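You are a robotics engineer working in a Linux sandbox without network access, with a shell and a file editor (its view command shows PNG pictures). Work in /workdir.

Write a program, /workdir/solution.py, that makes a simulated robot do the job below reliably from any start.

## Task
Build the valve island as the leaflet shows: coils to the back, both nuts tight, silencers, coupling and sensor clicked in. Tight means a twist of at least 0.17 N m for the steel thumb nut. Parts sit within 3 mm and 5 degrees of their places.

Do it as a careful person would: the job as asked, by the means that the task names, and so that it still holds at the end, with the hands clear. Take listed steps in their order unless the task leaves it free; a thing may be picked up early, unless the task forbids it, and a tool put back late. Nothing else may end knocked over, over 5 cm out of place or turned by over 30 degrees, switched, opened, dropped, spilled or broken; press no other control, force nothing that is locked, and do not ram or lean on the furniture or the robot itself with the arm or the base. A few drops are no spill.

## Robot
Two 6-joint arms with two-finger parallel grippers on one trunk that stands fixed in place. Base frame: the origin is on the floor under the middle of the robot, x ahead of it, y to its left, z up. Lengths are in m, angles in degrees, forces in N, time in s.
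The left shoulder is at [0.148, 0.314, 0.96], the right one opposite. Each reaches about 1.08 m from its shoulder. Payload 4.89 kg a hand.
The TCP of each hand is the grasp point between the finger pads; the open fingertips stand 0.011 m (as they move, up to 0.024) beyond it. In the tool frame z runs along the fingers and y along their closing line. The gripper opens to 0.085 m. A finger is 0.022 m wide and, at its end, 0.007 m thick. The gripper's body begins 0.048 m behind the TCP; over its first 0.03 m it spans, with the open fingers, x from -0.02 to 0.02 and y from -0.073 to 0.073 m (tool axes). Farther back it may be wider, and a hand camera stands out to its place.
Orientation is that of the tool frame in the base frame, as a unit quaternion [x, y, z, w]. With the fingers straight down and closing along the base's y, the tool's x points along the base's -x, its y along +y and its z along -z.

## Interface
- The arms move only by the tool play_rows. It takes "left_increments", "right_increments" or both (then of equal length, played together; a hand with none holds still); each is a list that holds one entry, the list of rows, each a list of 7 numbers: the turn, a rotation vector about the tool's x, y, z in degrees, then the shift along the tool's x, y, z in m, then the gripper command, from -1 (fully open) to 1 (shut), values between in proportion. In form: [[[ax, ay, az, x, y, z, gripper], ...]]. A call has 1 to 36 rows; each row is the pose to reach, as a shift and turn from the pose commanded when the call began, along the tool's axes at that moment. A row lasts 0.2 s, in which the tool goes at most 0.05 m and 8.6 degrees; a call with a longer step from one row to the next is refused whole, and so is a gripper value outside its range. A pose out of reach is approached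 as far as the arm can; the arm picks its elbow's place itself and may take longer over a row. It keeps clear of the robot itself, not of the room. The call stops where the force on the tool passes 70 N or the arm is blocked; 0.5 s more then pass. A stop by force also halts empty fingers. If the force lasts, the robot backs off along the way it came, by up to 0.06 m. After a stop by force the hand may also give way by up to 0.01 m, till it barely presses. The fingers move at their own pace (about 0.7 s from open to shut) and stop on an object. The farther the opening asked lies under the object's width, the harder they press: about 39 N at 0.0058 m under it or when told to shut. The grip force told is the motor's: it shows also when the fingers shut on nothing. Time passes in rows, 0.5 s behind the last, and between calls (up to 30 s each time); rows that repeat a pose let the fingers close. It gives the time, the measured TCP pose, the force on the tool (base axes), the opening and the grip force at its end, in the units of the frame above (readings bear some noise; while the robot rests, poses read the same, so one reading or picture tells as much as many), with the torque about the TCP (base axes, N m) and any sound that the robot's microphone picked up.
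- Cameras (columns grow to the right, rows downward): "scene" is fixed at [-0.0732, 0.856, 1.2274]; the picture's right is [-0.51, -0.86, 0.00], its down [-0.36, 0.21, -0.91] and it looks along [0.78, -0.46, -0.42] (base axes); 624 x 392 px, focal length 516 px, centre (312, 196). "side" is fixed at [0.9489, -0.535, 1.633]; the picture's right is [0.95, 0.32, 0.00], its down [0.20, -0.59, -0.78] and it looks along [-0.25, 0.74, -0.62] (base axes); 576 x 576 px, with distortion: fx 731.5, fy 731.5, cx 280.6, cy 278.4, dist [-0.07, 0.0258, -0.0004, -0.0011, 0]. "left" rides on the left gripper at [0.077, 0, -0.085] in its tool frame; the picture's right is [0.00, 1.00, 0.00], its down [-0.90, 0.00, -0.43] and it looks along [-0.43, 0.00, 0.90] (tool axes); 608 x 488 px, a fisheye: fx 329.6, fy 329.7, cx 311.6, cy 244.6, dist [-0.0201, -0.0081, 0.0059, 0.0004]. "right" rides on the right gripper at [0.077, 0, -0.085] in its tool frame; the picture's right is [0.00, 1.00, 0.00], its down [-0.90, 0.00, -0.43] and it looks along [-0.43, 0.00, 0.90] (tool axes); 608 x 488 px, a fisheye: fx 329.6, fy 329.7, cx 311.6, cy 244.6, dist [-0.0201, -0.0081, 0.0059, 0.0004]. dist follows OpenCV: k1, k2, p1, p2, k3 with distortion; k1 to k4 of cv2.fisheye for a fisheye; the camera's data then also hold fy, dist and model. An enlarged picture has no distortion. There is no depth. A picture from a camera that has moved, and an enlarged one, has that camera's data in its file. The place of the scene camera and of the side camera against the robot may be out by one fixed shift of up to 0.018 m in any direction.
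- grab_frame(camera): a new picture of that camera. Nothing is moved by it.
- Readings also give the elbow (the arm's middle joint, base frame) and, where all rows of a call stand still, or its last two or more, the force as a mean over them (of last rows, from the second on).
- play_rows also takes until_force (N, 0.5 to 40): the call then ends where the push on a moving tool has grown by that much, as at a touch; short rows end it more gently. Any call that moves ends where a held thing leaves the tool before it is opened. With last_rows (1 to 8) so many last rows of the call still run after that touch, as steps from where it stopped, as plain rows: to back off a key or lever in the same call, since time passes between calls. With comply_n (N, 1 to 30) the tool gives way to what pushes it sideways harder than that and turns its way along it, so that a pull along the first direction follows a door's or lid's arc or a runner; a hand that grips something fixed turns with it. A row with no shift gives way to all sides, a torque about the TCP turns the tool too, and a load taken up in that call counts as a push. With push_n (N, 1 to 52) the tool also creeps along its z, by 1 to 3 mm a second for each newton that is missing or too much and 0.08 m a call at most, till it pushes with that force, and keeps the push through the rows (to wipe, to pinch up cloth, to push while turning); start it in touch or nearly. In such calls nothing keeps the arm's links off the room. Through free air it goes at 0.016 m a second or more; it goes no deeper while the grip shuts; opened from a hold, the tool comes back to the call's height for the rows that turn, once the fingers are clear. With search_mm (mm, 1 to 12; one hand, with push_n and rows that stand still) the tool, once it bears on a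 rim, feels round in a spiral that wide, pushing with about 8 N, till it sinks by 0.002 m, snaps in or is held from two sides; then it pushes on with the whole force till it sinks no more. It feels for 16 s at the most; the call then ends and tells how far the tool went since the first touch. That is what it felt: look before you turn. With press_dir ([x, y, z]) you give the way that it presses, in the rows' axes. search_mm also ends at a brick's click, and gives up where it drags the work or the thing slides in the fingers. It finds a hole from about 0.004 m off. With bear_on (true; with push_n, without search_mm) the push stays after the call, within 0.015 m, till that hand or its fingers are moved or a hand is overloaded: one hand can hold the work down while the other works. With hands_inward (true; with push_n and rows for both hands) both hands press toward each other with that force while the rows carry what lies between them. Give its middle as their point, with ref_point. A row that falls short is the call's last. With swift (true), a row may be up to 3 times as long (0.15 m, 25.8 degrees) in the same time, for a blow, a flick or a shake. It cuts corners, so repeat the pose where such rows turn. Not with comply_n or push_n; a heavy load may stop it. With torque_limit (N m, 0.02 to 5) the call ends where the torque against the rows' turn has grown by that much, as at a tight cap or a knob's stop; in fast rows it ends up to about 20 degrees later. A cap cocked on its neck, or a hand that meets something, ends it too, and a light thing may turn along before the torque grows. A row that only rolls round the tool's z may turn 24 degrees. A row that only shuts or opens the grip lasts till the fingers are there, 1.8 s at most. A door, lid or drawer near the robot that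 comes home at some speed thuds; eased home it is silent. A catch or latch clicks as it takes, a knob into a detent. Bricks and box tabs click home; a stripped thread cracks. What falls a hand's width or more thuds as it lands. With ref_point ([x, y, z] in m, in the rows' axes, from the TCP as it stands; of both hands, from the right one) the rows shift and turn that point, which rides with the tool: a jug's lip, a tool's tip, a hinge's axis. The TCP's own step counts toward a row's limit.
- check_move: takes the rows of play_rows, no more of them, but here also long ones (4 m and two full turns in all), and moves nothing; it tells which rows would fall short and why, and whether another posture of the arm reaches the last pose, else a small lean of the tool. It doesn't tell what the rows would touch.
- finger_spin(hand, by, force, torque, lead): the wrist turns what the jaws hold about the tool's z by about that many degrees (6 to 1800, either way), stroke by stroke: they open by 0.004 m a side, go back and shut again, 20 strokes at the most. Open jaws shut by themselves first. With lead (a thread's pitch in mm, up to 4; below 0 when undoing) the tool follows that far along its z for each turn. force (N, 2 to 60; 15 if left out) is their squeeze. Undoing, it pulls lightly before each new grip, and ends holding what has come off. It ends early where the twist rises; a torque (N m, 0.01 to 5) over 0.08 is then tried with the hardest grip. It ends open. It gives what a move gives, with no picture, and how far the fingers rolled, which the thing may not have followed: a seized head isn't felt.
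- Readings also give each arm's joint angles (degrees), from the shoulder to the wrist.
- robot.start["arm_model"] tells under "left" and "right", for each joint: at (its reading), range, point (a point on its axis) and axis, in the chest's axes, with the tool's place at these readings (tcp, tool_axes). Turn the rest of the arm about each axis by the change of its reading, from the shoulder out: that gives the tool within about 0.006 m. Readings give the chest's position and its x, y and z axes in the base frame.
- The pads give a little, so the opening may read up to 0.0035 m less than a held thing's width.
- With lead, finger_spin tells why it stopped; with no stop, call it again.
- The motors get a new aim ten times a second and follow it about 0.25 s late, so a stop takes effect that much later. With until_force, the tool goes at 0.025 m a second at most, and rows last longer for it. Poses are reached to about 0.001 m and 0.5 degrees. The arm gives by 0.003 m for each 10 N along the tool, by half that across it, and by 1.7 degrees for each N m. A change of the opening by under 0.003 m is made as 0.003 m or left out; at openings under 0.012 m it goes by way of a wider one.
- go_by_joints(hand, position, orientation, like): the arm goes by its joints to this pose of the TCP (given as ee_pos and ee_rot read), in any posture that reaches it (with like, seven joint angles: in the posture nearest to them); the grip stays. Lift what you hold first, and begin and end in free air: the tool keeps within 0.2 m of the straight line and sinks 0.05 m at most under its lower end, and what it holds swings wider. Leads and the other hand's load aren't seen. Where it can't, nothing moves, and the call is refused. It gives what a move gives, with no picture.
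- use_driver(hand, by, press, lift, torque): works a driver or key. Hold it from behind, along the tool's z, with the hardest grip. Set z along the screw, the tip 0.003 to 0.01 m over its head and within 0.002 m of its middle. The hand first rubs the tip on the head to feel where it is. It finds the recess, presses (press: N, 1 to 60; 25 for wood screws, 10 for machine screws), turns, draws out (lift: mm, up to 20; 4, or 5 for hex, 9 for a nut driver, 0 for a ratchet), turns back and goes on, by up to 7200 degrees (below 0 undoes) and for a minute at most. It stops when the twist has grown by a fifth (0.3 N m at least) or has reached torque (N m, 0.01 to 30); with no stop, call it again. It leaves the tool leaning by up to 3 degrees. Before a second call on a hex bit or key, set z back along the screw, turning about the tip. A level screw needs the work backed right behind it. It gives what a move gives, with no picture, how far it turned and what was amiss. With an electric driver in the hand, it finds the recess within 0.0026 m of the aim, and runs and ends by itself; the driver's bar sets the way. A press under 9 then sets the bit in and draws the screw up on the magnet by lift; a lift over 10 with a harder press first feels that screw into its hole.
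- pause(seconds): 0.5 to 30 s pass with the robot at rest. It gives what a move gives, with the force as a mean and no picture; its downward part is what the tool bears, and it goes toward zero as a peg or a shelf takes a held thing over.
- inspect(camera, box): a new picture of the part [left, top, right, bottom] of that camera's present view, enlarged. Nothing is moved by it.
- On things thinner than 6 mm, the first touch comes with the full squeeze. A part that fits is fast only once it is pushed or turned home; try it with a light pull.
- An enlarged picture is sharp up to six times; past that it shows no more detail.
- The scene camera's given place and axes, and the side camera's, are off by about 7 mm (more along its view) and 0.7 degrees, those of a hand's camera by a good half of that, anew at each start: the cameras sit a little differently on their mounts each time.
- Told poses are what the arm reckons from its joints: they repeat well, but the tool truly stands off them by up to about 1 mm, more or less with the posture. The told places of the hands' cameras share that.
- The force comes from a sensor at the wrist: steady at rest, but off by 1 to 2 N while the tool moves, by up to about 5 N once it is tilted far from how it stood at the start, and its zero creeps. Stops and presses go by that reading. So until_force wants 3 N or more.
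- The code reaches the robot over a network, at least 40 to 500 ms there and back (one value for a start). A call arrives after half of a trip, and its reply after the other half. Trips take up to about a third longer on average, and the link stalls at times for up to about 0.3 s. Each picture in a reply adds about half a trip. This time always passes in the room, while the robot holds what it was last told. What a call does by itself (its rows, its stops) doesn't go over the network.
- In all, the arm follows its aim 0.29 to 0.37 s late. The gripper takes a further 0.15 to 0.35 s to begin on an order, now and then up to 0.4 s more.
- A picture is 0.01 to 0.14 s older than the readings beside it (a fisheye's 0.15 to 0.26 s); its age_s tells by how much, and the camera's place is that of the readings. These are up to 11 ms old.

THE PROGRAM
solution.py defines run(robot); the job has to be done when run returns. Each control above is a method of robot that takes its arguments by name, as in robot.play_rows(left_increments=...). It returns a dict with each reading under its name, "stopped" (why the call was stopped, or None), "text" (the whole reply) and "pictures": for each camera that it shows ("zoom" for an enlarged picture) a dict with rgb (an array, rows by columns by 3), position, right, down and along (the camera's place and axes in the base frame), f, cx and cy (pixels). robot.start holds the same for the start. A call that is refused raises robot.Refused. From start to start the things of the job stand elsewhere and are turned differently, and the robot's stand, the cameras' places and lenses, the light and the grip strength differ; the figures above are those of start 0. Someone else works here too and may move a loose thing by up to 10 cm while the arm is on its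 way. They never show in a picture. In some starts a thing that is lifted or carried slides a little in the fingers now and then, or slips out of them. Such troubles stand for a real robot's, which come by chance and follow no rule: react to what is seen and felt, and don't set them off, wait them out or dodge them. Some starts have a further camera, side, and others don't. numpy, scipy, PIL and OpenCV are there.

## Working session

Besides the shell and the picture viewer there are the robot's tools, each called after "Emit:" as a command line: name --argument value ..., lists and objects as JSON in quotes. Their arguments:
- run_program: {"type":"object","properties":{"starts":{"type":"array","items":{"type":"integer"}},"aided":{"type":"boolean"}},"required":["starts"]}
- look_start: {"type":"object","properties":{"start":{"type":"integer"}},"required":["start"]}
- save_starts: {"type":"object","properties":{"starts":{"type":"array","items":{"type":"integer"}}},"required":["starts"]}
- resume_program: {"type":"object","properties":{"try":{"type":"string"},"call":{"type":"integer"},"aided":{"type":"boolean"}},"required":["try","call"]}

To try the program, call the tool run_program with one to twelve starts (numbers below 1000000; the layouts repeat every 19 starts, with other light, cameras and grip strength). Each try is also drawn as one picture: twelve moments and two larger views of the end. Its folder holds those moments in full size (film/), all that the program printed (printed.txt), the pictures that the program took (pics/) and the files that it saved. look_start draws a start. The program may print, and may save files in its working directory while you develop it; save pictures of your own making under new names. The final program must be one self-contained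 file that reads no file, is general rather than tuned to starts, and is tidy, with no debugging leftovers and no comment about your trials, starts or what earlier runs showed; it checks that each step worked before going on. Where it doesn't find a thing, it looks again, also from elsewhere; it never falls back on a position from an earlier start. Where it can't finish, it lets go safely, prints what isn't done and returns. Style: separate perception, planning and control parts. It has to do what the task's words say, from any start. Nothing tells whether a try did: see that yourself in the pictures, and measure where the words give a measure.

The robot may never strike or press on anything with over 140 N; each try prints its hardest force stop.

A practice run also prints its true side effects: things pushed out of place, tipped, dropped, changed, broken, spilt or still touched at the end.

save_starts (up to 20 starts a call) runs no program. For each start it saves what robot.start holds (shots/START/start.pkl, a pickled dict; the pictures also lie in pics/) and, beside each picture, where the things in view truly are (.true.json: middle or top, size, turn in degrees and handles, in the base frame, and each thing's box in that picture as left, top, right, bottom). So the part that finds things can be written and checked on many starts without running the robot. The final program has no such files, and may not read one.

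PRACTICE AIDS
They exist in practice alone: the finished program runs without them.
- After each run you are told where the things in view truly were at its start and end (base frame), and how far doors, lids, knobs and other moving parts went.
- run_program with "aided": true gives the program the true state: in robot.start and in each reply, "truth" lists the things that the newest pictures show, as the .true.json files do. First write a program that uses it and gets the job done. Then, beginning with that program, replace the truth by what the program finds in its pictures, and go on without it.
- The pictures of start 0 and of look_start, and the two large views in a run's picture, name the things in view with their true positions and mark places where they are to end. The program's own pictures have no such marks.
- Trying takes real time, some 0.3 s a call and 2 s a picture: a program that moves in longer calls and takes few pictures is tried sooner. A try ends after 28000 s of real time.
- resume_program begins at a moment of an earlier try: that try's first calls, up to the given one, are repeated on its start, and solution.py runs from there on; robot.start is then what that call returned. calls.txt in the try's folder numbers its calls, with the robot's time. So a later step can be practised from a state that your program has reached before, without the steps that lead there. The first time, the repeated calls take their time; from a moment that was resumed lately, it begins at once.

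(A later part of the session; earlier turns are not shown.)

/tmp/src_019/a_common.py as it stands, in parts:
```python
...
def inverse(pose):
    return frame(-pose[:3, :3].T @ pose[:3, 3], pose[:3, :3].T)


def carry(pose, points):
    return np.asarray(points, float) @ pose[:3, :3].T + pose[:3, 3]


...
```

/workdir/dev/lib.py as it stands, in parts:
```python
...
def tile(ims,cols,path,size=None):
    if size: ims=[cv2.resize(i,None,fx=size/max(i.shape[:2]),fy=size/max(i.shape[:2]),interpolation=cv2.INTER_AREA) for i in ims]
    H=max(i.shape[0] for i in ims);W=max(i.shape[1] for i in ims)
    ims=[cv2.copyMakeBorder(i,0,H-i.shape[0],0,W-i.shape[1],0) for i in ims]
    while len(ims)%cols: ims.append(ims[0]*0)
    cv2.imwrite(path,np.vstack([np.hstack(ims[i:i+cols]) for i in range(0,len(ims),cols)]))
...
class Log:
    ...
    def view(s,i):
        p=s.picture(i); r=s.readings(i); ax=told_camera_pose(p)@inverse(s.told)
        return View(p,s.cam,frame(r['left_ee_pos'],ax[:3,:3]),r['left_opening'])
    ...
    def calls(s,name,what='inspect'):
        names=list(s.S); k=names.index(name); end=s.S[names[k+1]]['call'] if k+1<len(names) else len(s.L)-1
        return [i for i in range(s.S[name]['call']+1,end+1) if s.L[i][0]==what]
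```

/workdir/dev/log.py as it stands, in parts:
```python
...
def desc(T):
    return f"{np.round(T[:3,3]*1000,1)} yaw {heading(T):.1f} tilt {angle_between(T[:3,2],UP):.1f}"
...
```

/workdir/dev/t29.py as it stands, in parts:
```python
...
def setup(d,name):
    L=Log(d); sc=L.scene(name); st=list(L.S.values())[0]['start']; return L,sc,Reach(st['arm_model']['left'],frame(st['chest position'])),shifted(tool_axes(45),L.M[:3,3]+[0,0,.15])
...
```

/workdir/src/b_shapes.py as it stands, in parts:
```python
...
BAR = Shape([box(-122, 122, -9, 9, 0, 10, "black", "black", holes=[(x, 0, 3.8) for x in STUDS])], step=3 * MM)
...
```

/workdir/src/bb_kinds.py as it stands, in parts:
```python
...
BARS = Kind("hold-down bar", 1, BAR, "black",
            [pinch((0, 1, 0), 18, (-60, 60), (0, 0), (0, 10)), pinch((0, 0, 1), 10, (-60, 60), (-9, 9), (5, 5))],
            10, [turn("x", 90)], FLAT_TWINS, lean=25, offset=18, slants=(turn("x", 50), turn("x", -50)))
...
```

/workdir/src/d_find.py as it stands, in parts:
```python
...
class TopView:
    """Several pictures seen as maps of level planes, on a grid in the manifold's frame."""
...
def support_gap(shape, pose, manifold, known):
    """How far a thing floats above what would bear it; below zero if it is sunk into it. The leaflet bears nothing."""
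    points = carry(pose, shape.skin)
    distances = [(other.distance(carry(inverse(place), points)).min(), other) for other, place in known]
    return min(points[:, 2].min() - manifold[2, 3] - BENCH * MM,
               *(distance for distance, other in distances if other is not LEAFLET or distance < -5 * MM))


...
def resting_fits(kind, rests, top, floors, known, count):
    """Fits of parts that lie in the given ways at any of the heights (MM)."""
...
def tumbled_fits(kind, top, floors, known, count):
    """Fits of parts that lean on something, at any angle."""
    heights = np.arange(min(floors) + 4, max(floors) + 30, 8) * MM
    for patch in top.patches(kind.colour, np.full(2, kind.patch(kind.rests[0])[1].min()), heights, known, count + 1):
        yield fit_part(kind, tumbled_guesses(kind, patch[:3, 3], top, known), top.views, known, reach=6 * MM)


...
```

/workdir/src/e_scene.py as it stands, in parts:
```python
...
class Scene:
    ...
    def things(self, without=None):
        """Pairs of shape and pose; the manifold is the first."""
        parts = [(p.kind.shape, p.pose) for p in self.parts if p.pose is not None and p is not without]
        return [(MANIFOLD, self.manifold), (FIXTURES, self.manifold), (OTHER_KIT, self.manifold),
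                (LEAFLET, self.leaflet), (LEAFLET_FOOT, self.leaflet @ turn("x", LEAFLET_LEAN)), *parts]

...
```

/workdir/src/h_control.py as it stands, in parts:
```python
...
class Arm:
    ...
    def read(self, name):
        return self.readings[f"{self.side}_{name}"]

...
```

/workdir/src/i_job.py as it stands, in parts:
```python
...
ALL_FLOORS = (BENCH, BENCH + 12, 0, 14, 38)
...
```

Emit:
run_program --starts '[5715,5716,5718,5700,5701,5703,5706,5708]'

```text
start 5715: the program ran to its end; ended at 1663 s after 586 calls; force stops 0; side effects: none; picture: runs/021_start5715/film.png
truly, at the start (base frame, m): valve gasket middle [0.488, 0.469, 0.731], turned -53.0 degrees; blue valve middle [0.607, 0.303, 0.74], turned -137.0 degrees; valve gasket middle [0.553, 0.441, 0.736], turned -45.0 degrees; red valve middle [0.369, 0.661, 0.74], turned -146.0 degrees; valve gasket middle [0.583, 0.398, 0.736], turned -44.0 degrees; yellow valve middle [0.721, 0.247, 0.74], turned -102.0 degrees; valve gasket middle [0.626, 0.368, 0.736], turned -45.0 degrees; green valve middle [0.461, 0.612, 0.74], turned -101.0 degrees; hold down bar middle [0.723, 0.593, 0.725], turned 125.0 degrees; steel thumb nut middle [0.839, 0.243, 0.728], turned 97.0 degrees; steel thumb nut middle [0.801, 0.322, 0.728], turned 172.0 degrees; exhaust silencer middle [0.695, 0.392, 0.741], turned -52.0 degrees; exhaust silencer middle [0.723, 0.328, 0.741], turned 13.0 degrees; supply coupling middle [0.451, 0.503, 0.739], turned -33.0 degrees; pressure sensor middle [0.564, 0.848, 0.742], turned -99.0 degrees
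truly, at the end (base frame, m): valve gasket middle [0.732, 0.46, 0.756], turned 135.0 degrees; blue valve middle [0.486, 0.706, 0.74], turned 45.0 degrees; valve gasket middle [0.701, 0.492, 0.756], turned -45.0 degrees; red valve middle [0.369, 0.661, 0.74], turned -146.0 degrees; valve gasket middle [0.637, 0.555, 0.756], turned -45.0 degrees; yellow valve middle [0.721, 0.247, 0.74], turned -102.0 degrees; valve gasket middle [0.669, 0.524, 0.756], turned -45.0 degrees; green valve middle [0.461, 0.613, 0.74], turned -106.0 degrees; hold down bar middle [0.656, 0.532, 0.77], turned 113.0 degrees; steel thumb nut middle [0.839, 0.243, 0.728], turned 97.0 degrees; steel thumb nut middle [0.801, 0.322, 0.728], turned 172.0 degrees; exhaust silencer middle [0.695, 0.392, 0.741], turned -52.0 degrees; exhaust silencer middle [0.723, 0.328, 0.741], turned 13.0 degrees; supply coupling middle [0.451, 0.503, 0.739], turned -33.0 degrees; pressure sensor middle [0.564, 0.848, 0.742], turned -99.0 degrees; piston sensor middle [0.356, 0.879, 0.756], turned -45.0 degrees
gasket 2: hook
gasket 4: the gasket 4 does not go in
making room: hook
blue valve: hook
blue valve: the blue valve has slid too far in the fingers
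blue valve: the blue valve does not go in
blue valve: the blue valve does not go in
blue valve: stopped in row 4 (left hand): the held thing left the tool; the commanded pose is now the measured one
blue valve: the blue valve does not go in
blue valve: stopped in row 17 (left hand): the held thing left the tool; the commanded pose is now the measured one
blue valve: the blue valve does not go in
blue valve: the blue valve does not go in
blue valve: the blue valve does not go in
Stopped: the blue valve could not be built in.
Not done: blue valve, red valve, yellow valve, green valve, back silencer, front silencer, sensor, coupling, hold-down bar, left nut, right nut, tightening the nuts

start 5716: the program ran to its end; ended at 1986 s after 617 calls; force stops 0; side effects: none; picture: runs/021_start5716/film.png
truly, at the start (base frame, m): valve gasket middle [0.49, 0.457, 0.732], turned -48.0 degrees; blue valve middle [0.865, 0.339, 0.74], turned -166.0 degrees; valve gasket middle [0.543, 0.435, 0.736], turned -51.0 degrees; red valve middle [0.497, 0.579, 0.74], turned -122.0 degrees; valve gasket middle [0.601, 0.414, 0.736], turned -43.0 degrees; yellow valve middle [0.71, 0.293, 0.74], turned 123.0 degrees; valve gasket middle [0.623, 0.364, 0.736], turned -41.0 degrees; green valve middle [0.473, 0.695, 0.74], turned 85.0 degrees; hold down bar middle [0.765, 0.562, 0.725], turned -41.0 degrees; steel thumb nut middle [0.71, 0.362, 0.728], turned -51.0 degrees; steel thumb nut middle [0.85, 0.263, 0.728], turned -180.0 degrees; exhaust silencer middle [1.05, 0.415, 0.741], turned -97.0 degrees; exhaust silencer middle [0.65, 0.301, 0.741], turned 162.0 degrees; supply coupling middle [0.599, 0.829, 0.739], turned -23.0 degrees; pressure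 sensor middle [0.582, 0.509, 0.742], turned -167.0 degrees
truly, at the end (base frame, m): valve gasket middle [0.7, 0.492, 0.756], turned -45.0 degrees; blue valve middle [0.643, 0.562, 0.778], turned -45.0 degrees; valve gasket middle [0.732, 0.461, 0.756], turned -45.0 degrees; red valve middle [0.676, 0.53, 0.778], turned -45.0 degrees; valve gasket middle [0.668, 0.524, 0.756], turned -45.0 degrees; yellow valve middle [0.708, 0.499, 0.778], turned -45.0 degrees; valve gasket middle [0.637, 0.555, 0.756], turned -45.0 degrees; green valve middle [0.739, 0.467, 0.778], turned -45.0 degrees; hold down bar middle [0.684, 0.508, 0.797], turned -45.0 degrees; steel thumb nut middle [0.761, 0.431, 0.81], turned -49.0 degrees; steel thumb nut middle [0.608, 0.584, 0.81], turned 169.0 degrees; exhaust silencer middle [0.77, 0.391, 0.763], turned -104.0 degrees; exhaust silencer middle [0.801, 0.422, 0.763], turned 75.0 degrees; supply coupling middle [0.568, 0.593, 0.761], turned -112.0 degrees; pressure sensor middle [0.599, 0.624, 0.764], turned 16.0 degrees; leaflet middle [0.865, 0.637, 0.863], turned -46.0 degrees
gasket 1: hook
gasket 1: hook
gasket 1: hook
green valve: hook
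back silencer: hook
sensor: hook
coupling: the coupling is not where it was seen

start 5718: the program ran to its end; ended at 1214 s after 427 calls; force stops 0; side effects: vi red on the floor; picture: runs/021_start5718/film.png
truly, at the start (base frame, m): valve gasket middle [0.525, 0.489, 0.736], turned -48.0 degrees; blue valve middle [0.77, 0.181, 0.74], turned 52.0 degrees; valve gasket middle [0.572, 0.456, 0.734], turned -50.0 degrees; red valve middle [0.479, 0.574, 0.74], turned 169.0 degrees; valve gasket middle [0.571, 0.392, 0.734], turned -52.0 degrees; yellow valve middle [0.752, 0.292, 0.74], turned 136.0 degrees; valve gasket middle [0.621, 0.364, 0.736], turned -48.0 degrees; green valve middle [0.425, 0.71, 0.74], turned -79.0 degrees; hold down bar middle [0.748, 0.582, 0.725], turned -34.0 degrees; steel thumb nut middle [0.845, 0.379, 0.728], turned 157.0 degrees; steel thumb nut middle [0.701, 0.367, 0.728], turned 110.0 degrees; exhaust silencer middle [0.87, 0.48, 0.741], turned -172.0 degrees; exhaust silencer middle [0.828, 0.271, 0.741], turned -165.0 degrees; supply coupling middle [0.626, 0.451, 0.739], turned 130.0 degrees; pressure sensor middle [0.335, 0.593, 0.742], turned 14.0 degrees; clamp arm middle [0.308, 0.725, 0.727], turned -45.0 degrees
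truly, at the end (base frame, m): valve gasket middle [0.668, 0.523, 0.756], turned -45.0 degrees; blue valve middle [0.643, 0.562, 0.778], turned -45.0 degrees; valve gasket middle [0.637, 0.555, 0.756], turned -45.0 degrees; red valve middle [0.073, 0.331, 0.011], turned 77.0 degrees; valve gasket middle [0.701, 0.491, 0.756], turned -45.0 degrees; yellow valve middle [0.752, 0.292, 0.74], turned 136.0 degrees; valve gasket middle [0.732, 0.46, 0.756], turned 135.0 degrees; green valve middle [0.425, 0.71, 0.74], turned -79.0 degrees; hold down bar middle [0.74, 0.605, 0.725], turned -29.0 degrees; steel thumb nut middle [0.845, 0.379, 0.728], turned 157.0 degrees; steel thumb nut middle [0.701, 0.367, 0.728], turned 110.0 degrees; exhaust silencer middle [0.87, 0.48, 0.741], turned -172.0 degrees; exhaust silencer middle [0.828, 0.271, 0.741], turned -165.0 degrees; supply coupling middle [0.626, 0.451, 0.739], turned 130.0 degrees; pressure sensor middle [0.335, 0.593, 0.742], turned 14.0 degrees; leaflet middle [0.844, 0.668, 0.863], turned -45.0 degrees
gasket 4: hook
making room: hook
red valve: hook
red valve: no loose red valve was found
red valve: no loose red valve was found
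red valve: no loose red valve was found
red valve: no loose red valve was found
red valve: no loose red valve was found
Stopped: the red valve could not be built in.
Not done: red valve, yellow valve, green valve, back silencer, front silencer, sensor, coupling, hold-down bar, left nut, right nut, tightening the nuts

start 5700: the program ran to its end; ended at 1517 s after 501 calls; force stops 1, the hardest at 86 N; side effects: none; picture: runs/021_start5700/film.png
truly, at the start (base frame, m): valve gasket middle [0.491, 0.506, 0.722], turned -45.0 degrees; blue valve middle [0.843, 0.302, 0.74], turned 175.0 degrees; valve gasket middle [0.569, 0.454, 0.735], turned -49.0 degrees; red valve middle [0.436, 0.638, 0.74], turned -144.0 degrees; valve gasket middle [0.588, 0.402, 0.736], turned -40.0 degrees; yellow valve middle [0.763, 0.242, 0.74], turned 104.0 degrees; valve gasket middle [0.646, 0.351, 0.724], turned -46.0 degrees; green valve middle [0.524, 0.658, 0.74], turned 12.0 degrees; hold down bar middle [0.725, 0.627, 0.725], turned -41.0 degrees; steel thumb nut middle [0.722, 0.291, 0.728], turned 180.0 degrees; steel thumb nut middle [0.832, 0.184, 0.728], turned -105.0 degrees; exhaust silencer middle [0.643, 0.276, 0.741], turned 118.0 degrees; exhaust silencer middle [0.679, 0.312, 0.741], turned 111.0 degrees; supply coupling middle [0.638, 0.438, 0.739], turned 138.0 degrees; pressure sensor middle [0.613, 0.799, 0.742], turned -134.0 degrees; clamp arm middle [0.308, 0.725, 0.727], turned -45.0 degrees
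truly, at the end (base frame, m): valve gasket middle [0.637, 0.556, 0.756], turned -45.0 degrees; blue valve middle [0.644, 0.562, 0.778], turned -45.0 degrees; valve gasket middle [0.701, 0.491, 0.756], turned -45.0 degrees; red valve middle [0.676, 0.53, 0.778], turned -46.0 degrees; valve gasket middle [0.669, 0.524, 0.756], turned -45.0 degrees; yellow valve middle [0.707, 0.498, 0.778], turned -45.0 degrees; valve gasket middle [0.732, 0.46, 0.756], turned 135.0 degrees; green valve middle [0.739, 0.467, 0.778], turned -45.0 degrees; hold down bar middle [0.725, 0.627, 0.725], turned -41.0 degrees; steel thumb nut middle [0.722, 0.29, 0.728], turned -180.0 degrees; steel thumb nut middle [0.832, 0.184, 0.728], turned -105.0 degrees; exhaust silencer middle [0.869, 0.353, 0.741], turned 46.0 degrees; exhaust silencer middle [0.801, 0.422, 0.763], turned 119.0 degrees; supply coupling middle [0.638, 0.438, 0.739], turned 138.0 degrees; pressure sensor middle [0.613, 0.799, 0.742], turned -134.0 degrees; leaflet middle [0.834, 0.676, 0.863], turned -45.0 degrees
gasket 4: hook
gasket 4: stopped in row 4 (left hand): the held thing left the tool; the commanded pose is now the measured one
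yellow valve: hook
back silencer: hook
back silencer: the silencer has slid too far in the fingers
back silencer: stopped in row 4 (left hand): the force on the tool passed its limit at 86 N (the readings are from after the stop); the commanded pose is now the measured one
back silencer: the silencer has slid too far in the fingers
back silencer: stopped in row 7 (left hand): the held thing left the tool; the commanded pose is now the measured one
back silencer: the silencer has slid too far in the fingers
back silencer: the silencer has slid too far in the fingers
back silencer: the silencer has slid too far in the fingers
back silencer: the silencer has slid too far in the fingers
back silencer: the silencer has slid too far in the fingers
Stopped: the back silencer could not be built in.
Not done: back silencer, front silencer, sensor, coupling, hold-down bar, left nut, right nut, tightening the nuts

start 5701: the program ran to its end; ended at 2410 s after 864 calls; force stops 0; side effects: vi nut1 on the floor; picture: runs/021_start5701/film.png
truly, at the start (base frame, m): valve gasket middle [0.482, 0.503, 0.722], turned -60.0 degrees; blue valve middle [0.724, 0.318, 0.74], turned 43.0 degrees; valve gasket middle [0.559, 0.447, 0.736], turned -29.0 degrees; red valve middle [0.439, 0.577, 0.74], turned -133.0 degrees; valve gasket middle [0.59, 0.405, 0.736], turned -45.0 degrees; yellow valve middle [0.996, 0.455, 0.74], turned -140.0 degrees; valve gasket middle [0.666, 0.357, 0.722], turned -37.0 degrees; green valve middle [0.582, 0.854, 0.74], turned -39.0 degrees; hold down bar middle [0.742, 0.571, 0.725], turned -50.0 degrees; steel thumb nut middle [0.793, 0.244, 0.728], turned -161.0 degrees; steel thumb nut middle [0.812, 0.301, 0.728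], turned 41.0 degrees; exhaust silencer middle [0.784, 0.33, 0.741], turned 104.0 degrees; exhaust silencer middle [0.934, 0.332, 0.741], turned -123.0 degrees; supply coupling middle [0.434, 0.668, 0.739], turned -122.0 degrees; pressure sensor middle [0.503, 0.633, 0.742], turned 18.0 degrees; clamp arm middle [0.308, 0.725, 0.727], turned -45.0 degrees
truly, at the end (base frame, m): valve gasket middle [0.637, 0.556, 0.756], turned 135.0 degrees; blue valve middle [0.643, 0.562, 0.778], turned -46.0 degrees; valve gasket middle [0.732, 0.46, 0.756], turned 135.0 degrees; red valve middle [0.675, 0.53, 0.778], turned -45.0 degrees; valve gasket middle [0.669, 0.524, 0.756], turned -45.0 degrees; yellow valve middle [0.707, 0.498, 0.778], turned -45.0 degrees; valve gasket middle [0.7, 0.492, 0.756], turned -45.0 degrees; green valve middle [0.738, 0.466, 0.778], turned -45.0 degrees; hold down bar middle [0.684, 0.508, 0.797], turned -45.0 degrees; steel thumb nut middle [0.608, 0.584, 0.813], turned -75.0 degrees; steel thumb nut middle [0.539, 0.008, 0.008], turned 63.0 degrees; exhaust silencer middle [0.801, 0.422, 0.763], turned 14.0 degrees; exhaust silencer middle [0.77, 0.391, 0.763], turned 142.0 degrees; supply coupling middle [0.568, 0.593, 0.761], turned -167.0 degrees; pressure sensor middle [0.599, 0.624, 0.764], turned -47.0 degrees; leaflet middle [0.824, 0.687, 0.863], turned -47.0 degrees
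gasket 1: hook
gasket 4: stopped in row 5 (left hand): the held thing left the tool; the commanded pose is now the measured one
making room: hook
red valve: hook
back silencer: hook
left nut: hook
left nut: hook
right nut: the thumb nut is not where it was seen
right nut: no loose thumb nut was found
right nut: no loose thumb nut was found
right nut: no loose thumb nut was found
right nut: no loose thumb nut was found
right nut: no loose thumb nut was found
Stopped: the right nut could not be built in.
Not done: right nut, tightening the nuts

start 5703: the program ran to its end; ended at 1623 s after 534 calls; force stops 0; side effects: vi red on the floor; vi supply on the floor; picture: runs/021_start5703/film.png
truly, at the start (base frame, m): valve gasket middle [0.494, 0.533, 0.722], turned -51.0 degrees; blue valve middle [0.874, 0.302, 0.74], turned 121.0 degrees; valve gasket middle [0.529, 0.464, 0.725], turned -48.0 degrees; red valve middle [0.477, 0.627, 0.74], turned -114.0 degrees; valve gasket middle [0.586, 0.431, 0.725], turned -44.0 degrees; yellow valve middle [0.717, 0.292, 0.74], turned 84.0 degrees; valve gasket middle [0.626, 0.368, 0.736], turned -45.0 degrees; green valve middle [0.553, 0.346, 0.74], turned 56.0 degrees; hold down bar middle [0.762, 0.585, 0.725], turned -45.0 degrees; steel thumb nut middle [0.693, 0.389, 0.728], turned -98.0 degrees; steel thumb nut middle [0.623, 0.291, 0.728], turned 76.0 degrees; exhaust silencer middle [0.775, 0.239, 0.741], turned 108.0 degrees; exhaust silencer middle [0.846, 0.203, 0.741], turned 127.0 degrees; supply coupling middle [0.401, 0.527, 0.739], turned -103.0 degrees; pressure sensor middle [0.822, 0.466, 0.742], turned 14.0 degrees; leaflet middle [0.802, 0.704, 0.863], turned -43.0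 degrees
truly, at the end (base frame, m): valve gasket middle [0.637, 0.556, 0.756], turned 135.0 degrees; blue valve middle [0.643, 0.562, 0.778], turned -45.0 degrees; valve gasket middle [0.732, 0.46, 0.756], turned -45.0 degrees; red valve middle [-0.24, 0.684, 0.018], turned -99.0 degrees; valve gasket middle [0.701, 0.492, 0.756], turned -45.0 degrees; yellow valve middle [0.717, 0.292, 0.74], turned 84.0 degrees; valve gasket middle [0.669, 0.524, 0.756], turned -45.0 degrees; green valve middle [0.553, 0.346, 0.74], turned 56.0 degrees; hold down bar middle [0.762, 0.585, 0.725], turned -45.0 degrees; steel thumb nut middle [0.693, 0.389, 0.728], turned -98.0 degrees; steel thumb nut middle [0.623, 0.291, 0.728], turned 76.0 degrees; exhaust silencer middle [0.775, 0.239, 0.741], turned 108.0 degrees; exhaust silencer middle [0.846, 0.203, 0.741], turned 127.0 degrees; supply coupling middle [-0.129, 0.664, 0.01], turned 95.0 degrees; pressure sensor middle [0.822, 0.466, 0.742], turned 14.0 degrees; leaflet middle [0.802, 0.704, 0.863], turned -43.0 degrees
gasket 1: hook
gasket 1: hook
red valve: hook
red valve: no loose red valve was found
red valve: no loose red valve was found
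red valve: no loose red valve was found
red valve: no loose red valve was found
red valve: no loose red valve was found
Stopped: the red valve could not be built in.
Not done: red valve, yellow valve, green valve, back silencer, front silencer, sensor, coupling, hold-down bar, left nut, right nut, tightening the nuts

start 5706: the program ran to its end; ended at 1611 s after 546 calls; force stops 0; side effects: none; picture: runs/021_start5706/film.png
truly, at the start (base frame, m): valve gasket middle [0.503, 0.467, 0.735], turned -48.0 degrees; blue valve middle [0.803, 0.313, 0.74], turned 168.0 degrees; valve gasket middle [0.537, 0.424, 0.735], turned -47.0 degrees; red valve middle [0.493, 0.626, 0.74], turned -15.0 degrees; valve gasket middle [0.601, 0.416, 0.736], turned -44.0 degrees; yellow valve middle [0.689, 0.31, 0.74], turned 69.0 degrees; valve gasket middle [0.626, 0.368, 0.736], turned -45.0 degrees; green valve middle [0.383, 0.565, 0.74], turned 56.0 degrees; hold down bar middle [0.708, 0.623, 0.725], turned -44.0 degrees; steel thumb nut middle [0.703, 0.382, 0.728], turned 24.0 degrees; steel thumb nut middle [0.791, 0.196, 0.728], turned -179.0 degrees; exhaust silencer middle [0.879, 0.378, 0.741], turned 165.0 degrees; exhaust silencer middle [0.909, 0.313, 0.741], turned 29.0 degrees; supply coupling middle [0.48, 0.724, 0.73], turned 129.0 degrees; pressure sensor middle [0.442, 0.509, 0.742], turned -81.0 degrees; clamp arm middle [0.308, 0.725, 0.727], turned -45.0 degrees
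truly, at the end (base frame, m): valve gasket middle [0.733, 0.46, 0.756], turned -45.0 degrees; blue valve middle [0.643, 0.562, 0.778], turned -45.0 degrees; valve gasket middle [0.7, 0.492, 0.756], turned -45.0 degrees; red valve middle [0.675, 0.53, 0.778], turned -44.0 degrees; valve gasket middle [0.637, 0.555, 0.756], turned -45.0 degrees; yellow valve middle [0.707, 0.498, 0.778], turned -45.0 degrees; valve gasket middle [0.668, 0.523, 0.756], turned -45.0 degrees; green valve middle [0.739, 0.467, 0.778], turned -44.0 degrees; hold down bar middle [0.684, 0.507, 0.797], turned -45.0 degrees; steel thumb nut middle [0.761, 0.431, 0.81], turned 80.0 degrees; steel thumb nut middle [0.608, 0.584, 0.809], turned 44.0 degrees; exhaust silencer middle [0.801, 0.422, 0.763], turned 136.0 degrees; exhaust silencer middle [0.77, 0.391, 0.763], turned 139.0 degrees; supply coupling middle [0.568, 0.593, 0.761], turned 10.0 degrees; pressure sensor middle [0.599, 0.624, 0.764], turned 17.0 degrees; leaflet middle [0.849, 0.669, 0.863], turned -44.0 degrees
gasket 1: hook
front silencer: hook
coupling: hook
hold-down bar: hook
right nut: hook

start 5708: the program ran to its end; ended at 2055 s after 700 calls; force stops 0; side effects: none; picture: runs/021_start5708/film.png
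truly, at the start (base frame, m): valve gasket middle [0.485, 0.474, 0.725], turned -47.0 degrees; blue valve middle [0.725, 0.293, 0.74], turned 115.0 degrees; valve gasket middle [0.553, 0.441, 0.736], turned -45.0 degrees; red valve middle [0.417, 0.562, 0.74], turned -140.0 degrees; valve gasket middle [0.57, 0.391, 0.734], turned -52.0 degrees; yellow valve middle [0.83, 0.339, 0.74], turned 34.0 degrees; valve gasket middle [0.655, 0.323, 0.722], turned -20.0 degrees; green valve middle [0.466, 0.744, 0.74], turned -140.0 degrees; hold down bar middle [0.568, 0.512, 0.725], turned -50.0 degrees; steel thumb nut middle [0.835, 0.246, 0.728], turned -63.0 degrees; steel thumb nut middle [0.935, 0.309, 0.728], turned -79.0 degrees; exhaust silencer middle [0.985, 0.455, 0.741], turned -161.0 degrees; exhaust silencer middle [0.788, 0.15, 0.741], turned -136.0 degrees; supply coupling middle [0.555, 0.665, 0.739], turned -23.0 degrees; pressure sensor middle [0.404, 0.647, 0.742], turned -36.0 degrees; clamp arm middle [0.308, 0.725, 0.727], turned -45.0 degrees
truly, at the end (base frame, m): valve gasket middle [0.7, 0.492, 0.756], turned -45.0 degrees; blue valve middle [0.643, 0.563, 0.778], turned -45.0 degrees; valve gasket middle [0.637, 0.555, 0.756], turned 135.0 degrees; red valve middle [0.675, 0.53, 0.778], turned -45.0 degrees; valve gasket middle [0.669, 0.524, 0.756], turned -45.0 degrees; yellow valve middle [0.707, 0.499, 0.778], turned -45.0 degrees; valve gasket middle [0.732, 0.46, 0.756], turned -45.0 degrees; green valve middle [0.739, 0.466, 0.778], turned -45.0 degrees; hold down bar middle [0.685, 0.508, 0.797], turned 135.0 degrees; steel thumb nut middle [0.608, 0.584, 0.81], turned 131.0 degrees; steel thumb nut middle [0.761, 0.431, 0.81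], turned -156.0 degrees; exhaust silencer middle [0.77, 0.391, 0.763], turned -165.0 degrees; exhaust silencer middle [0.801, 0.422, 0.763], turned -164.0 degrees; supply coupling middle [0.568, 0.593, 0.761], turned -108.0 degrees; pressure sensor middle [0.599, 0.624, 0.764], turned -47.0 degrees; leaflet middle [0.822, 0.65, 0.863], turned -44.0 degrees
gasket 1: hook
making room: hook
blue valve: hook
blue valve: the blue valve has slid too far in the fingers
blue valve: stopped in row 18 (left hand): the held thing left the tool; the commanded pose is now the measured one
red valve: hook
yellow valve: hook
coupling: the fingers did not close on the coupling as planned
left nut: hook
left nut: stopped in row 7 (left hand): the held thing left the tool; the commanded pose is now the measured one
right nut: stopped in row 14 (left hand): the held thing left the tool; the commanded pose is now the measured one
```

```bash
cd /workdir; grep -H DROPPED runs/021_*/dbg.txt | sed 's#runs/021_start##; s#/dbg.txt:DROPPED##'; echo; awk '/DROPPED hold-down/,0' runs/021_start5715/dbg.txt | head -32 | cut -c1-200; echo; awk '/== red valve/,0' runs/021_start5703/dbg.txt | head -12 | cut -c1-200;  echo; awk '/== red valve/,0' runs/021_start5718/dbg.txt | head -12 | cut -c1-200
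```

```text
5700 gasket [ 73.4 -51.9  49.1] yaw -0.0 tilt 4.5
5700 yellow valve [176.4 -84.4  42.5] yaw 99.4 tilt 6.8
5700 silencer [142.5  22.   42. ] yaw -30.0 tilt 0.0
5701 gasket [-59.  -49.1  53.5] yaw 6.2 tilt 0.4
5701 hold-down bar [-232.7   46.2   28.5] yaw -125.0 tilt 2.9
5701 red valve [-59.6 -21.9  52.3] yaw -16.5 tilt 1.6
5701 silencer [176.3  28.6  40.8] yaw -21.1 tilt 0.0
5701 thumb nut [-30.5 -22.6  91.4] yaw 70.8 tilt 0.0
5701 thumb nut [ 96.6 -33.1  64.6] yaw -40.7 tilt 0.0
5703 gasket [-71.1 -52.9  49.1] yaw -0.9 tilt 0.2
5703 gasket [-133.   -90.4   96. ] yaw 133.5 tilt 1.6
5703 red valve [-201.3  -54.9   95.9] yaw -58.3 tilt 1.6
5706 gasket [-29.7 -42.   53.9] yaw 0.3 tilt 0.0
5706 silencer [219.7  -0.1  38.9] yaw -23.0 tilt 0.0
5706 coupling [-206.2    1.9   40.1] yaw 57.1 tilt 42.8
5706 hold-down bar [-24.   37.   79.6] yaw 0.6 tilt 0.0
5706 thumb nut [103.  -68.2  43.5] yaw 27.7 tilt 0.1
5708 gasket [ -4.  -53.5  48.3] yaw 9.2 tilt 0.2
5708 hold-down bar [-265.    32.2   27.3] yaw 92.0 tilt 5.5
5708 blue valve [ 21.2 -38.4  48.7] yaw -68.0 tilt 10.5
5708 red valve [-157.2  -95.2   42.9] yaw -62.0 tilt 2.8
5708 yellow valve [207.5 -14.1  96. ] yaw 70.0 tilt 1.9
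5708 thumb nut [-58.9   4.4 106. ] yaw 77.9 tilt 0.0
5715 gasket [-31.3 -52.5  53.5] yaw 0.2 tilt 0.0
5715 hold-down bar [-44.8  18.5  75.4] yaw 173.8 tilt 0.5
5715 blue valve [-50.1 -22.7  53.6] yaw -10.1 tilt 1.2
5716 gasket [ -3.5 -72.3  52.5] yaw 2.4 tilt 0.1
5716 gasket [ -49.1 -142.2   76. ] yaw 164.0 tilt 1.2
5716 gasket [-77.6 -51.9  52.2] yaw 179.4 tilt 5.6
5716 green valve [-114.7   -6.3   95.8] yaw 65.6 tilt 5.7
5716 silencer [142.5  22.   62. ] yaw -30.0 tilt 0.0
5716 sensor [-156.3  -97.9   37. ] yaw 177.8 tilt 77.5
5718 gasket [ 63.6 -54.8  53.4] yaw 179.0 tilt 0.0
5718 hold-down bar [-89.2  27.2  96.4] yaw 27.8 tilt 1.5
5718 red valve [-119.8  -50.5   96.1] yaw 121.5 tilt 12.5

DROPPED hold-down bar [-44.8  18.5  75.4] yaw 173.8 tilt 0.5
TROUBLE hook 
recheck green valve 0.84 seen 1.9 (np.float64(0.0030009212620200113), np.float64(0.3101215081449791))
== blue valve  call 205 t 460 cpu 144 rss 290
close blue valve 0.87 s0.87 c0.98 [601.4 309.6 719.8] yaw -136.8 tilt 0.1 moved [1.13 0.3  0.28] 
plan cost 0.4 w21 lean 10 [ 0.    4.32 41.48] True
shut 22.0 37.4 [0.4, 0.7, 0.5] [-0.87  0.04  0.43]
DROPPED blue valve [-50.1 -22.7  53.6] yaw -10.1 tilt 1.2
TROUBLE hook 
search blue valve False 0.14 [ -71.  -125.5  -31. ] yaw 179.5 tilt 0.1
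search blue valve True 0.85 [ -71.  -131.1    3. ] yaw -0.1 tilt 175.6
close blue valve 0.91 s0.92 c0.74 [542.  465.1 756.6] yaw -45.3 tilt 175.9 moved [ 0.62 -0.7  -0.21] 
plan cost 16.7 w80 lean 50 [-7.72  9.3  13.02] False
shut 80.8 36.9 [-0.2, -2.4, -0.9] [ 0.45 -0.14  0.35]
   still 0.79 slid 0.90
in hand 0.90 s0.90 c0.90 [-0.09  0.13  2.16] [-0.08  5.77 -0.13]  base s0.00 seen 0.00
TROUBLE the blue valve has slid too far in the fingers 
   still 0.85 slid 0.84
in hand 0.85 s0.85 c0.86 [ 0.37 -0.21 -0.42] [-0.26 -0.07 -0.26]  base s0.00 seen 0.00
   #243 play_rows {'until_force': 4} -> r 9: TOUCH; the commanded pose now lies on the row's line, as far alon {}
close blue valve 0.89 s0.89 c0.99 [442.6 732.  756.8] yaw -0.0 tilt 174.5 moved [-1.4   3.24 -7.51] 
plan cost 16.6 w80 lean 41 [-6.84  9.3  11.35] False
shut 80.8 37.4 [-1.3, -2.7, 0.1] [ 0.14 -0.24  0.56]
   still 0.79 slid 0.78
in hand 0.79 s0.79 c0.93 [-0.18 -0.01  0.03] [-0.18  0.68 -0.09]  base s0.00 seen 0.00
   #260 play_rows {'until_force': 4} -> r 9: TOUCH; the commanded pose now lies on the row's line, as far alon {}
close blue valve 0.93 s0.93 c0.98 [465.3 730.6 730.5] yaw 66.5 tilt 90.1 moved [ 1.17  0.5  -0.65] 
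plan cost 16.5 w80 lean 40 [-7.72  9.3  25.98] False
shut 80.8 37.4 [-1.0, -2.4, 0.4] [-0.25  0.24 -0.41]
   still 0.77 slid 0.79
in hand 0.77 s0.77 c0.93 [ 0.48  0.42 -0.4 ] [-0.74  0.14 -0.83]  base s0.00 seen 0.00
   #277 play_rows {'until_force': 4} -> r 9: TOUCH; the commanded pose now lies on the row's line, as far alon {}

== red valve  call 174 t 426 cpu 122 rss 291
close red valve 0.84 s0.84 c0.95 [468.  630.3 719.4] yaw -114.7 tilt 0.9 moved [-0.48 -2.54  1.04] 
plan cost 0.5 w21 lean 9 [ 0.   -4.14 40.49] True
shut 21.8 37.4 [-0.7, -0.2, 0.7] [ 0.43  0.42 -0.12]
   #184 play_rows {} ->  {'heard': 'thud, thud'}
DROPPED red valve [-201.3  -54.9   95.9] yaw -58.3 tilt 1.6
   #185 play_rows {} ->  {'heard': 'thud, thud, thud'}
TROUBLE hook 
recheck coupling 0.02 seen 2.8 (np.float64(0.00886100863656145), np.float64(0.09874163135498058))
search coupling False 0.15 [-105.9   -8.5    1.9] yaw 0.2 tilt 0.0
search coupling True 0.23 [-83.9  37.1  43.2] yaw 75.8 tilt 164.4
close coupling 0.27 s0.27 c1.00 [649.  590.6 798.4] yaw 12.5 tilt 160.4 moved [-2.54 -2.28  1.88] 

== red valve  call 173 t 446 cpu 119 rss 295
close red valve 0.79 s0.79 c0.97 [480.6 583.9 719.5] yaw 168.8 tilt 0.4 moved [0.44 0.19 0.4 ] 
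plan cost 0.8 w21 lean 10 [ 0.   -4.14 40.49] True
shut 21.9 32.0 [0.1, 0.0, 0.7] [-0.1  -0.35 -0.8 ]
   #183 play_rows {} ->  {'heard': 'thud, thud, thud'}
DROPPED red valve [-119.8  -50.5   96.1] yaw 121.5 tilt 12.5
TROUBLE hook 
search red valve True 0.20 [-193.3  265.6   13.4] yaw -95.7 tilt 132.7
close red valve 0.19 s0.22 c1.00 [740.1 821.7 769.3] yaw -136.6 tilt 128.4 moved [  4.25 -10.36   2.84] 
recheck hold-down bar 0.77 seen 1.7 (np.float64(0.003133755265195404), np.float64(0.17108845096010022))
search red valve True 0.16 [-313.6 -198.3   17.6] yaw -19.7 tilt 90.7
TROUBLE no loose red valve was found 
```

```bash
cd /workdir && awk '/== back silencer/,0' runs/021_start5700/dbg.txt | head -64 | cut -c1-210
```

```text
== back silencer  call 286 t 753 cpu 244 rss 303
close silencer 0.97 s0.97 c0.97 [678.5 312.  719.3] yaw -38.5 tilt 0.1 moved [0.1  0.21 0.94] 
plan cost 0.4 w16 lean 0 [ 0.   0.  46.2] True
shut 16.0 31.8 [1.1, 0.9, 1.2] [-0.12 -0.05 -0.32]
DROPPED silencer [142.5  22.   42. ] yaw -30.0 tilt 0.0
TROUBLE hook 
search silencer True 0.13 [130.8 173.8 -30.2] yaw -0.0 tilt 0.0
close silencer 0.74 s0.74 c0.97 [642.2 276.2 719.4] yaw -33.8 tilt 2.0 moved [-0.76  0.93  0.93] 
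plan cost 0.5 w16 lean 1 [ 0.   -0.32 46.19] True
shut 16.0 32.0 [0.2, 1.6, 0.9] [ 0.52 -0.15  0.45]
   #316 play_rows {} ->  {'heard': 'snap'}
   still 0.62 slid 0.82
in hand 0.82 s0.82 c0.92 [ 0.01  0.01 -7.07] [-0.02  0.55  0.  ]  base s0.82 seen 0.21
   still 0.49 slid 0.66
in hand 0.66 s0.97 c0.96 [ -1.76   0.   -17.05] [ 0.12 -1.38 -0.  ]  base s0.66 seen 0.19
TROUBLE the silencer has slid too far in the fingers 
   #322 play_rows {} -> r 4: the force on the tool passed its limit at 86 N (the readings are  {'heard': 'pop', 'stops so far': '1, the hardest at 86 N'}
TROUBLE stopped in row 4 (left hand): the force on the tool passed its limit at 86 N (the readings are from after the stop); the commanded pose is now the measured one 
   #323 play_rows {} ->  {'stops so far': '1, the hardest at 86 N'}
   #324 play_rows {} ->  {'stops so far': '1, the hardest at 86 N'}
   still 0.58 slid 0.88
in hand 0.88 s0.88 c0.89 [ 5.76 -0.05  3.18] [ 0.14  6.25 -0.01]  base s0.00 seen 0.00
   #327 play_rows {} ->  {'stops so far': '1, the hardest at 86 N'}
   still 0.89 slid 0.90
in hand 0.89 s0.89 c0.88 [ 0.02 -0.1   0.07] [ 0.09  0.11 -0.01]  base s0.00 seen 0.00
   #330 play_rows {} ->  {'stops so far': '1, the hardest at 86 N'}
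   #331 play_rows {'until_force': 4} -> r 8: TOUCH; the commanded pose now lies on the row's line, as far alon {'stops so far': '1, the hardest at 86 N'}
   #332 play_rows {} ->  {'stops so far': '1, the hardest at 86 N'}
   #333 play_rows {} ->  {'stops so far': '1, the hardest at 86 N'}
   #334 play_rows {} ->  {'stops so far': '1, the hardest at 86 N'}
   #336 play_rows {} ->  {'stops so far': '1, the hardest at 86 N'}
close silencer 0.98 s0.98 c0.99 [869.4 353.6 719. ] yaw -45.3 tilt 0.2 moved [ 0.93  1.22 -1.03] 
plan cost 0.4 w16 lean 0 [ 0.   0.  46.2] True
   #338 play_rows {} ->  {'stops so far': '1, the hardest at 86 N'}
   #339 play_rows {'until_force': 4} ->  {'stops so far': '1, the hardest at 86 N'}
   #340 play_rows {} ->  {'stops so far': '1, the hardest at 86 N'}
shut 16.0 31.8 [1.0, 1.0, 0.7] [-0.11  0.01 -0.22]
   #341 play_rows {'until_force': 12} ->  {'stops so far': '1, the hardest at 86 N'}
   #342 play_rows {} ->  {'stops so far': '1, the hardest at 86 N'}
   #343 play_rows {} ->  {'stops so far': '1, the hardest at 86 N'}
   #344 play_rows {} ->  {'heard': 'snap', 'stops so far': '1, the hardest at 86 N'}
   still 0.60 slid 0.85
in hand 0.85 s0.85 c0.93 [ 1.4  -0.26 -5.17] [0.2  3.05 0.02]  base s0.77 seen 0.21
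   #347 play_rows {} ->  {'stops so far': '1, the hardest at 86 N'}
   still 0.45 slid 0.88
in hand 0.88 s0.96 c0.95 [ -0.85  -0.09 -16.63] [ 0.39 -0.5  -0.  ]  base s0.84 seen 0.19
TROUBLE the silencer has slid too far in the fingers 
   #350 play_rows {} -> r 7: the held thing left the tool; the commanded pose is now the measu {'stops so far': '1, the hardest at 86 N'}
TROUBLE stopped in row 7 (left hand): the held thing left the tool; the commanded pose is now the measured one 
   #351 play_rows {} ->  {'stops so far': '1, the hardest at 86 N'}
   #353 play_rows {} ->  {'stops so far': '1, the hardest at 86 N'}
   #355 play_rows {} ->  {'stops so far': '1, the hardest at 86 N'}
   #357 play_rows {} ->  {'stops so far': '1, the hardest at 86 N'}
search silencer True 0.67 [189.5  20.  -27.4] yaw 88.3 tilt 90.0
search silencer True 0.51 [144.5  22.2  41.8] yaw -120.1 tilt 177.6
   #359 play_rows {} ->  {'stops so far': '1, the hardest at 86 N'}
   #361 play_rows {} ->  {'stops so far': '1, the hardest at 86 N'}
close silencer 0.95 s0.95 c0.96 [832.8 388.6 726.8] yaw 42.5 tilt 90.0 moved [0.19 0.49 0.64] 
plan cost 7.0 w16 lean 10 [ 0.   21.39 24.23] False
   #363 play_rows {} ->  {'stops so far': '1, the hardest at 86 N'}
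   #364 play_rows {'until_force': 4} ->  {'stops so far': '1, the hardest at 86 N'}
   #365 play_rows {} ->  {'stops so far': '1, the hardest at 86 N'}
shut 15.6 31.9 [0.5, 0.4, 1.1] [ 0.03  0.33 -0.12]
   #366 play_rows {'until_force': 12} ->  {'stops so far': '1, the hardest at 86 N'}
```

```bash
cd /workdir && cat > dev/t37.py <<'E'
exec(open('/workdir/dev/t29.py').read().split('if __name__')[0])
L,sc,reach,now=setup('runs/021_start5715','blue valve')
c=[i for i in L.calls('gasket 4','grab_frame')]; print(c); V=[L.view(i) for i in c[-4:]]
if __name__=='__main__':
    tile([np.ascontiguousarray(v.rgb[...,::-1]) for v in V],2,'/tmp/v.png')
    top=TopView(V,sc.manifold,(-200,120,-140,180)); known=sc.things()
    for gen in (resting_fits(BARS,BARS.rests,top,ALL_FLOORS,known,4),tumbled_fits(BARS,top,ALL_FLOORS,known,1)):
        for f in gen: print(f'{f.rating:.2f} s{f.support:.2f} c{f.colour:.2f}',desc(inverse(L.M)@f.pose),support_gap(BAR,f.pose,L.M,known)*1000)
        print()
    print(carry(inverse(L.M),[0.656,0.532,0.77])*1000)
E
python3 dev/t37.py
```

```text
[199, 201, 203, 205]
0.16 s0.32 c0.33 [ 17.6  165.18   3.06] yaw 169.55 tilt 10.39 -19.393283814010967
0.11 s0.28 c0.26 [ 50.72 154.35   8.24] yaw 168.07 tilt 0.01 -12.809537251909822
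0.16 s0.37 c0.27 [ 69.77 153.39   6.04] yaw 168.42 tilt 0.01 -13.060776074520177
0.05 s0.28 c0.07 [-22.58 148.83  -1.37] yaw 171.53 tilt 0.02 28.44900445129797
0.06 s0.29 c0.08 [-72.37 159.17  -7.03] yaw 170.17 tilt 0.01 22.788015749938424
0.06 s0.27 c0.09 [-51.09 152.23   1.92] yaw 170.94 tilt 0.03 31.754782805984615
0.10 s0.31 c0.18 [ 60.67 136.74   4.26] yaw 165.62 tilt 89.98 -7.223272318916854
0.04 s0.24 c0.07 [-22.68 138.99  -6.9 ] yaw 171.17 tilt 89.99 14.061578896693906
0.11 s0.34 c0.18 [ 29.6  143.35   5.26] yaw 164.77 tilt 89.97 -12.969402428203672
0.05 s0.26 c0.09 [-59.08 145.45  -9.27] yaw 171.40 tilt 89.99 11.679776517655121
0.06 s0.27 c0.09 [-36.7  136.6   20.37] yaw 171.12 tilt 89.98 41.36741017527974
0.08 s0.31 c0.14 [ -0.29 127.75  34.71] yaw 173.61 tilt 90.01 56.297009734490345

0.19 s0.19 c0.74 [ 98.15 -67.22 -45.15] yaw -24.84 tilt 54.38 -91.53407042695974
0.24 s0.28 c0.65 [-119.65   35.29   -3.06] yaw 152.39 tilt 32.71 -8.20928482037145

[-36.89  -3.15  16.17]
```

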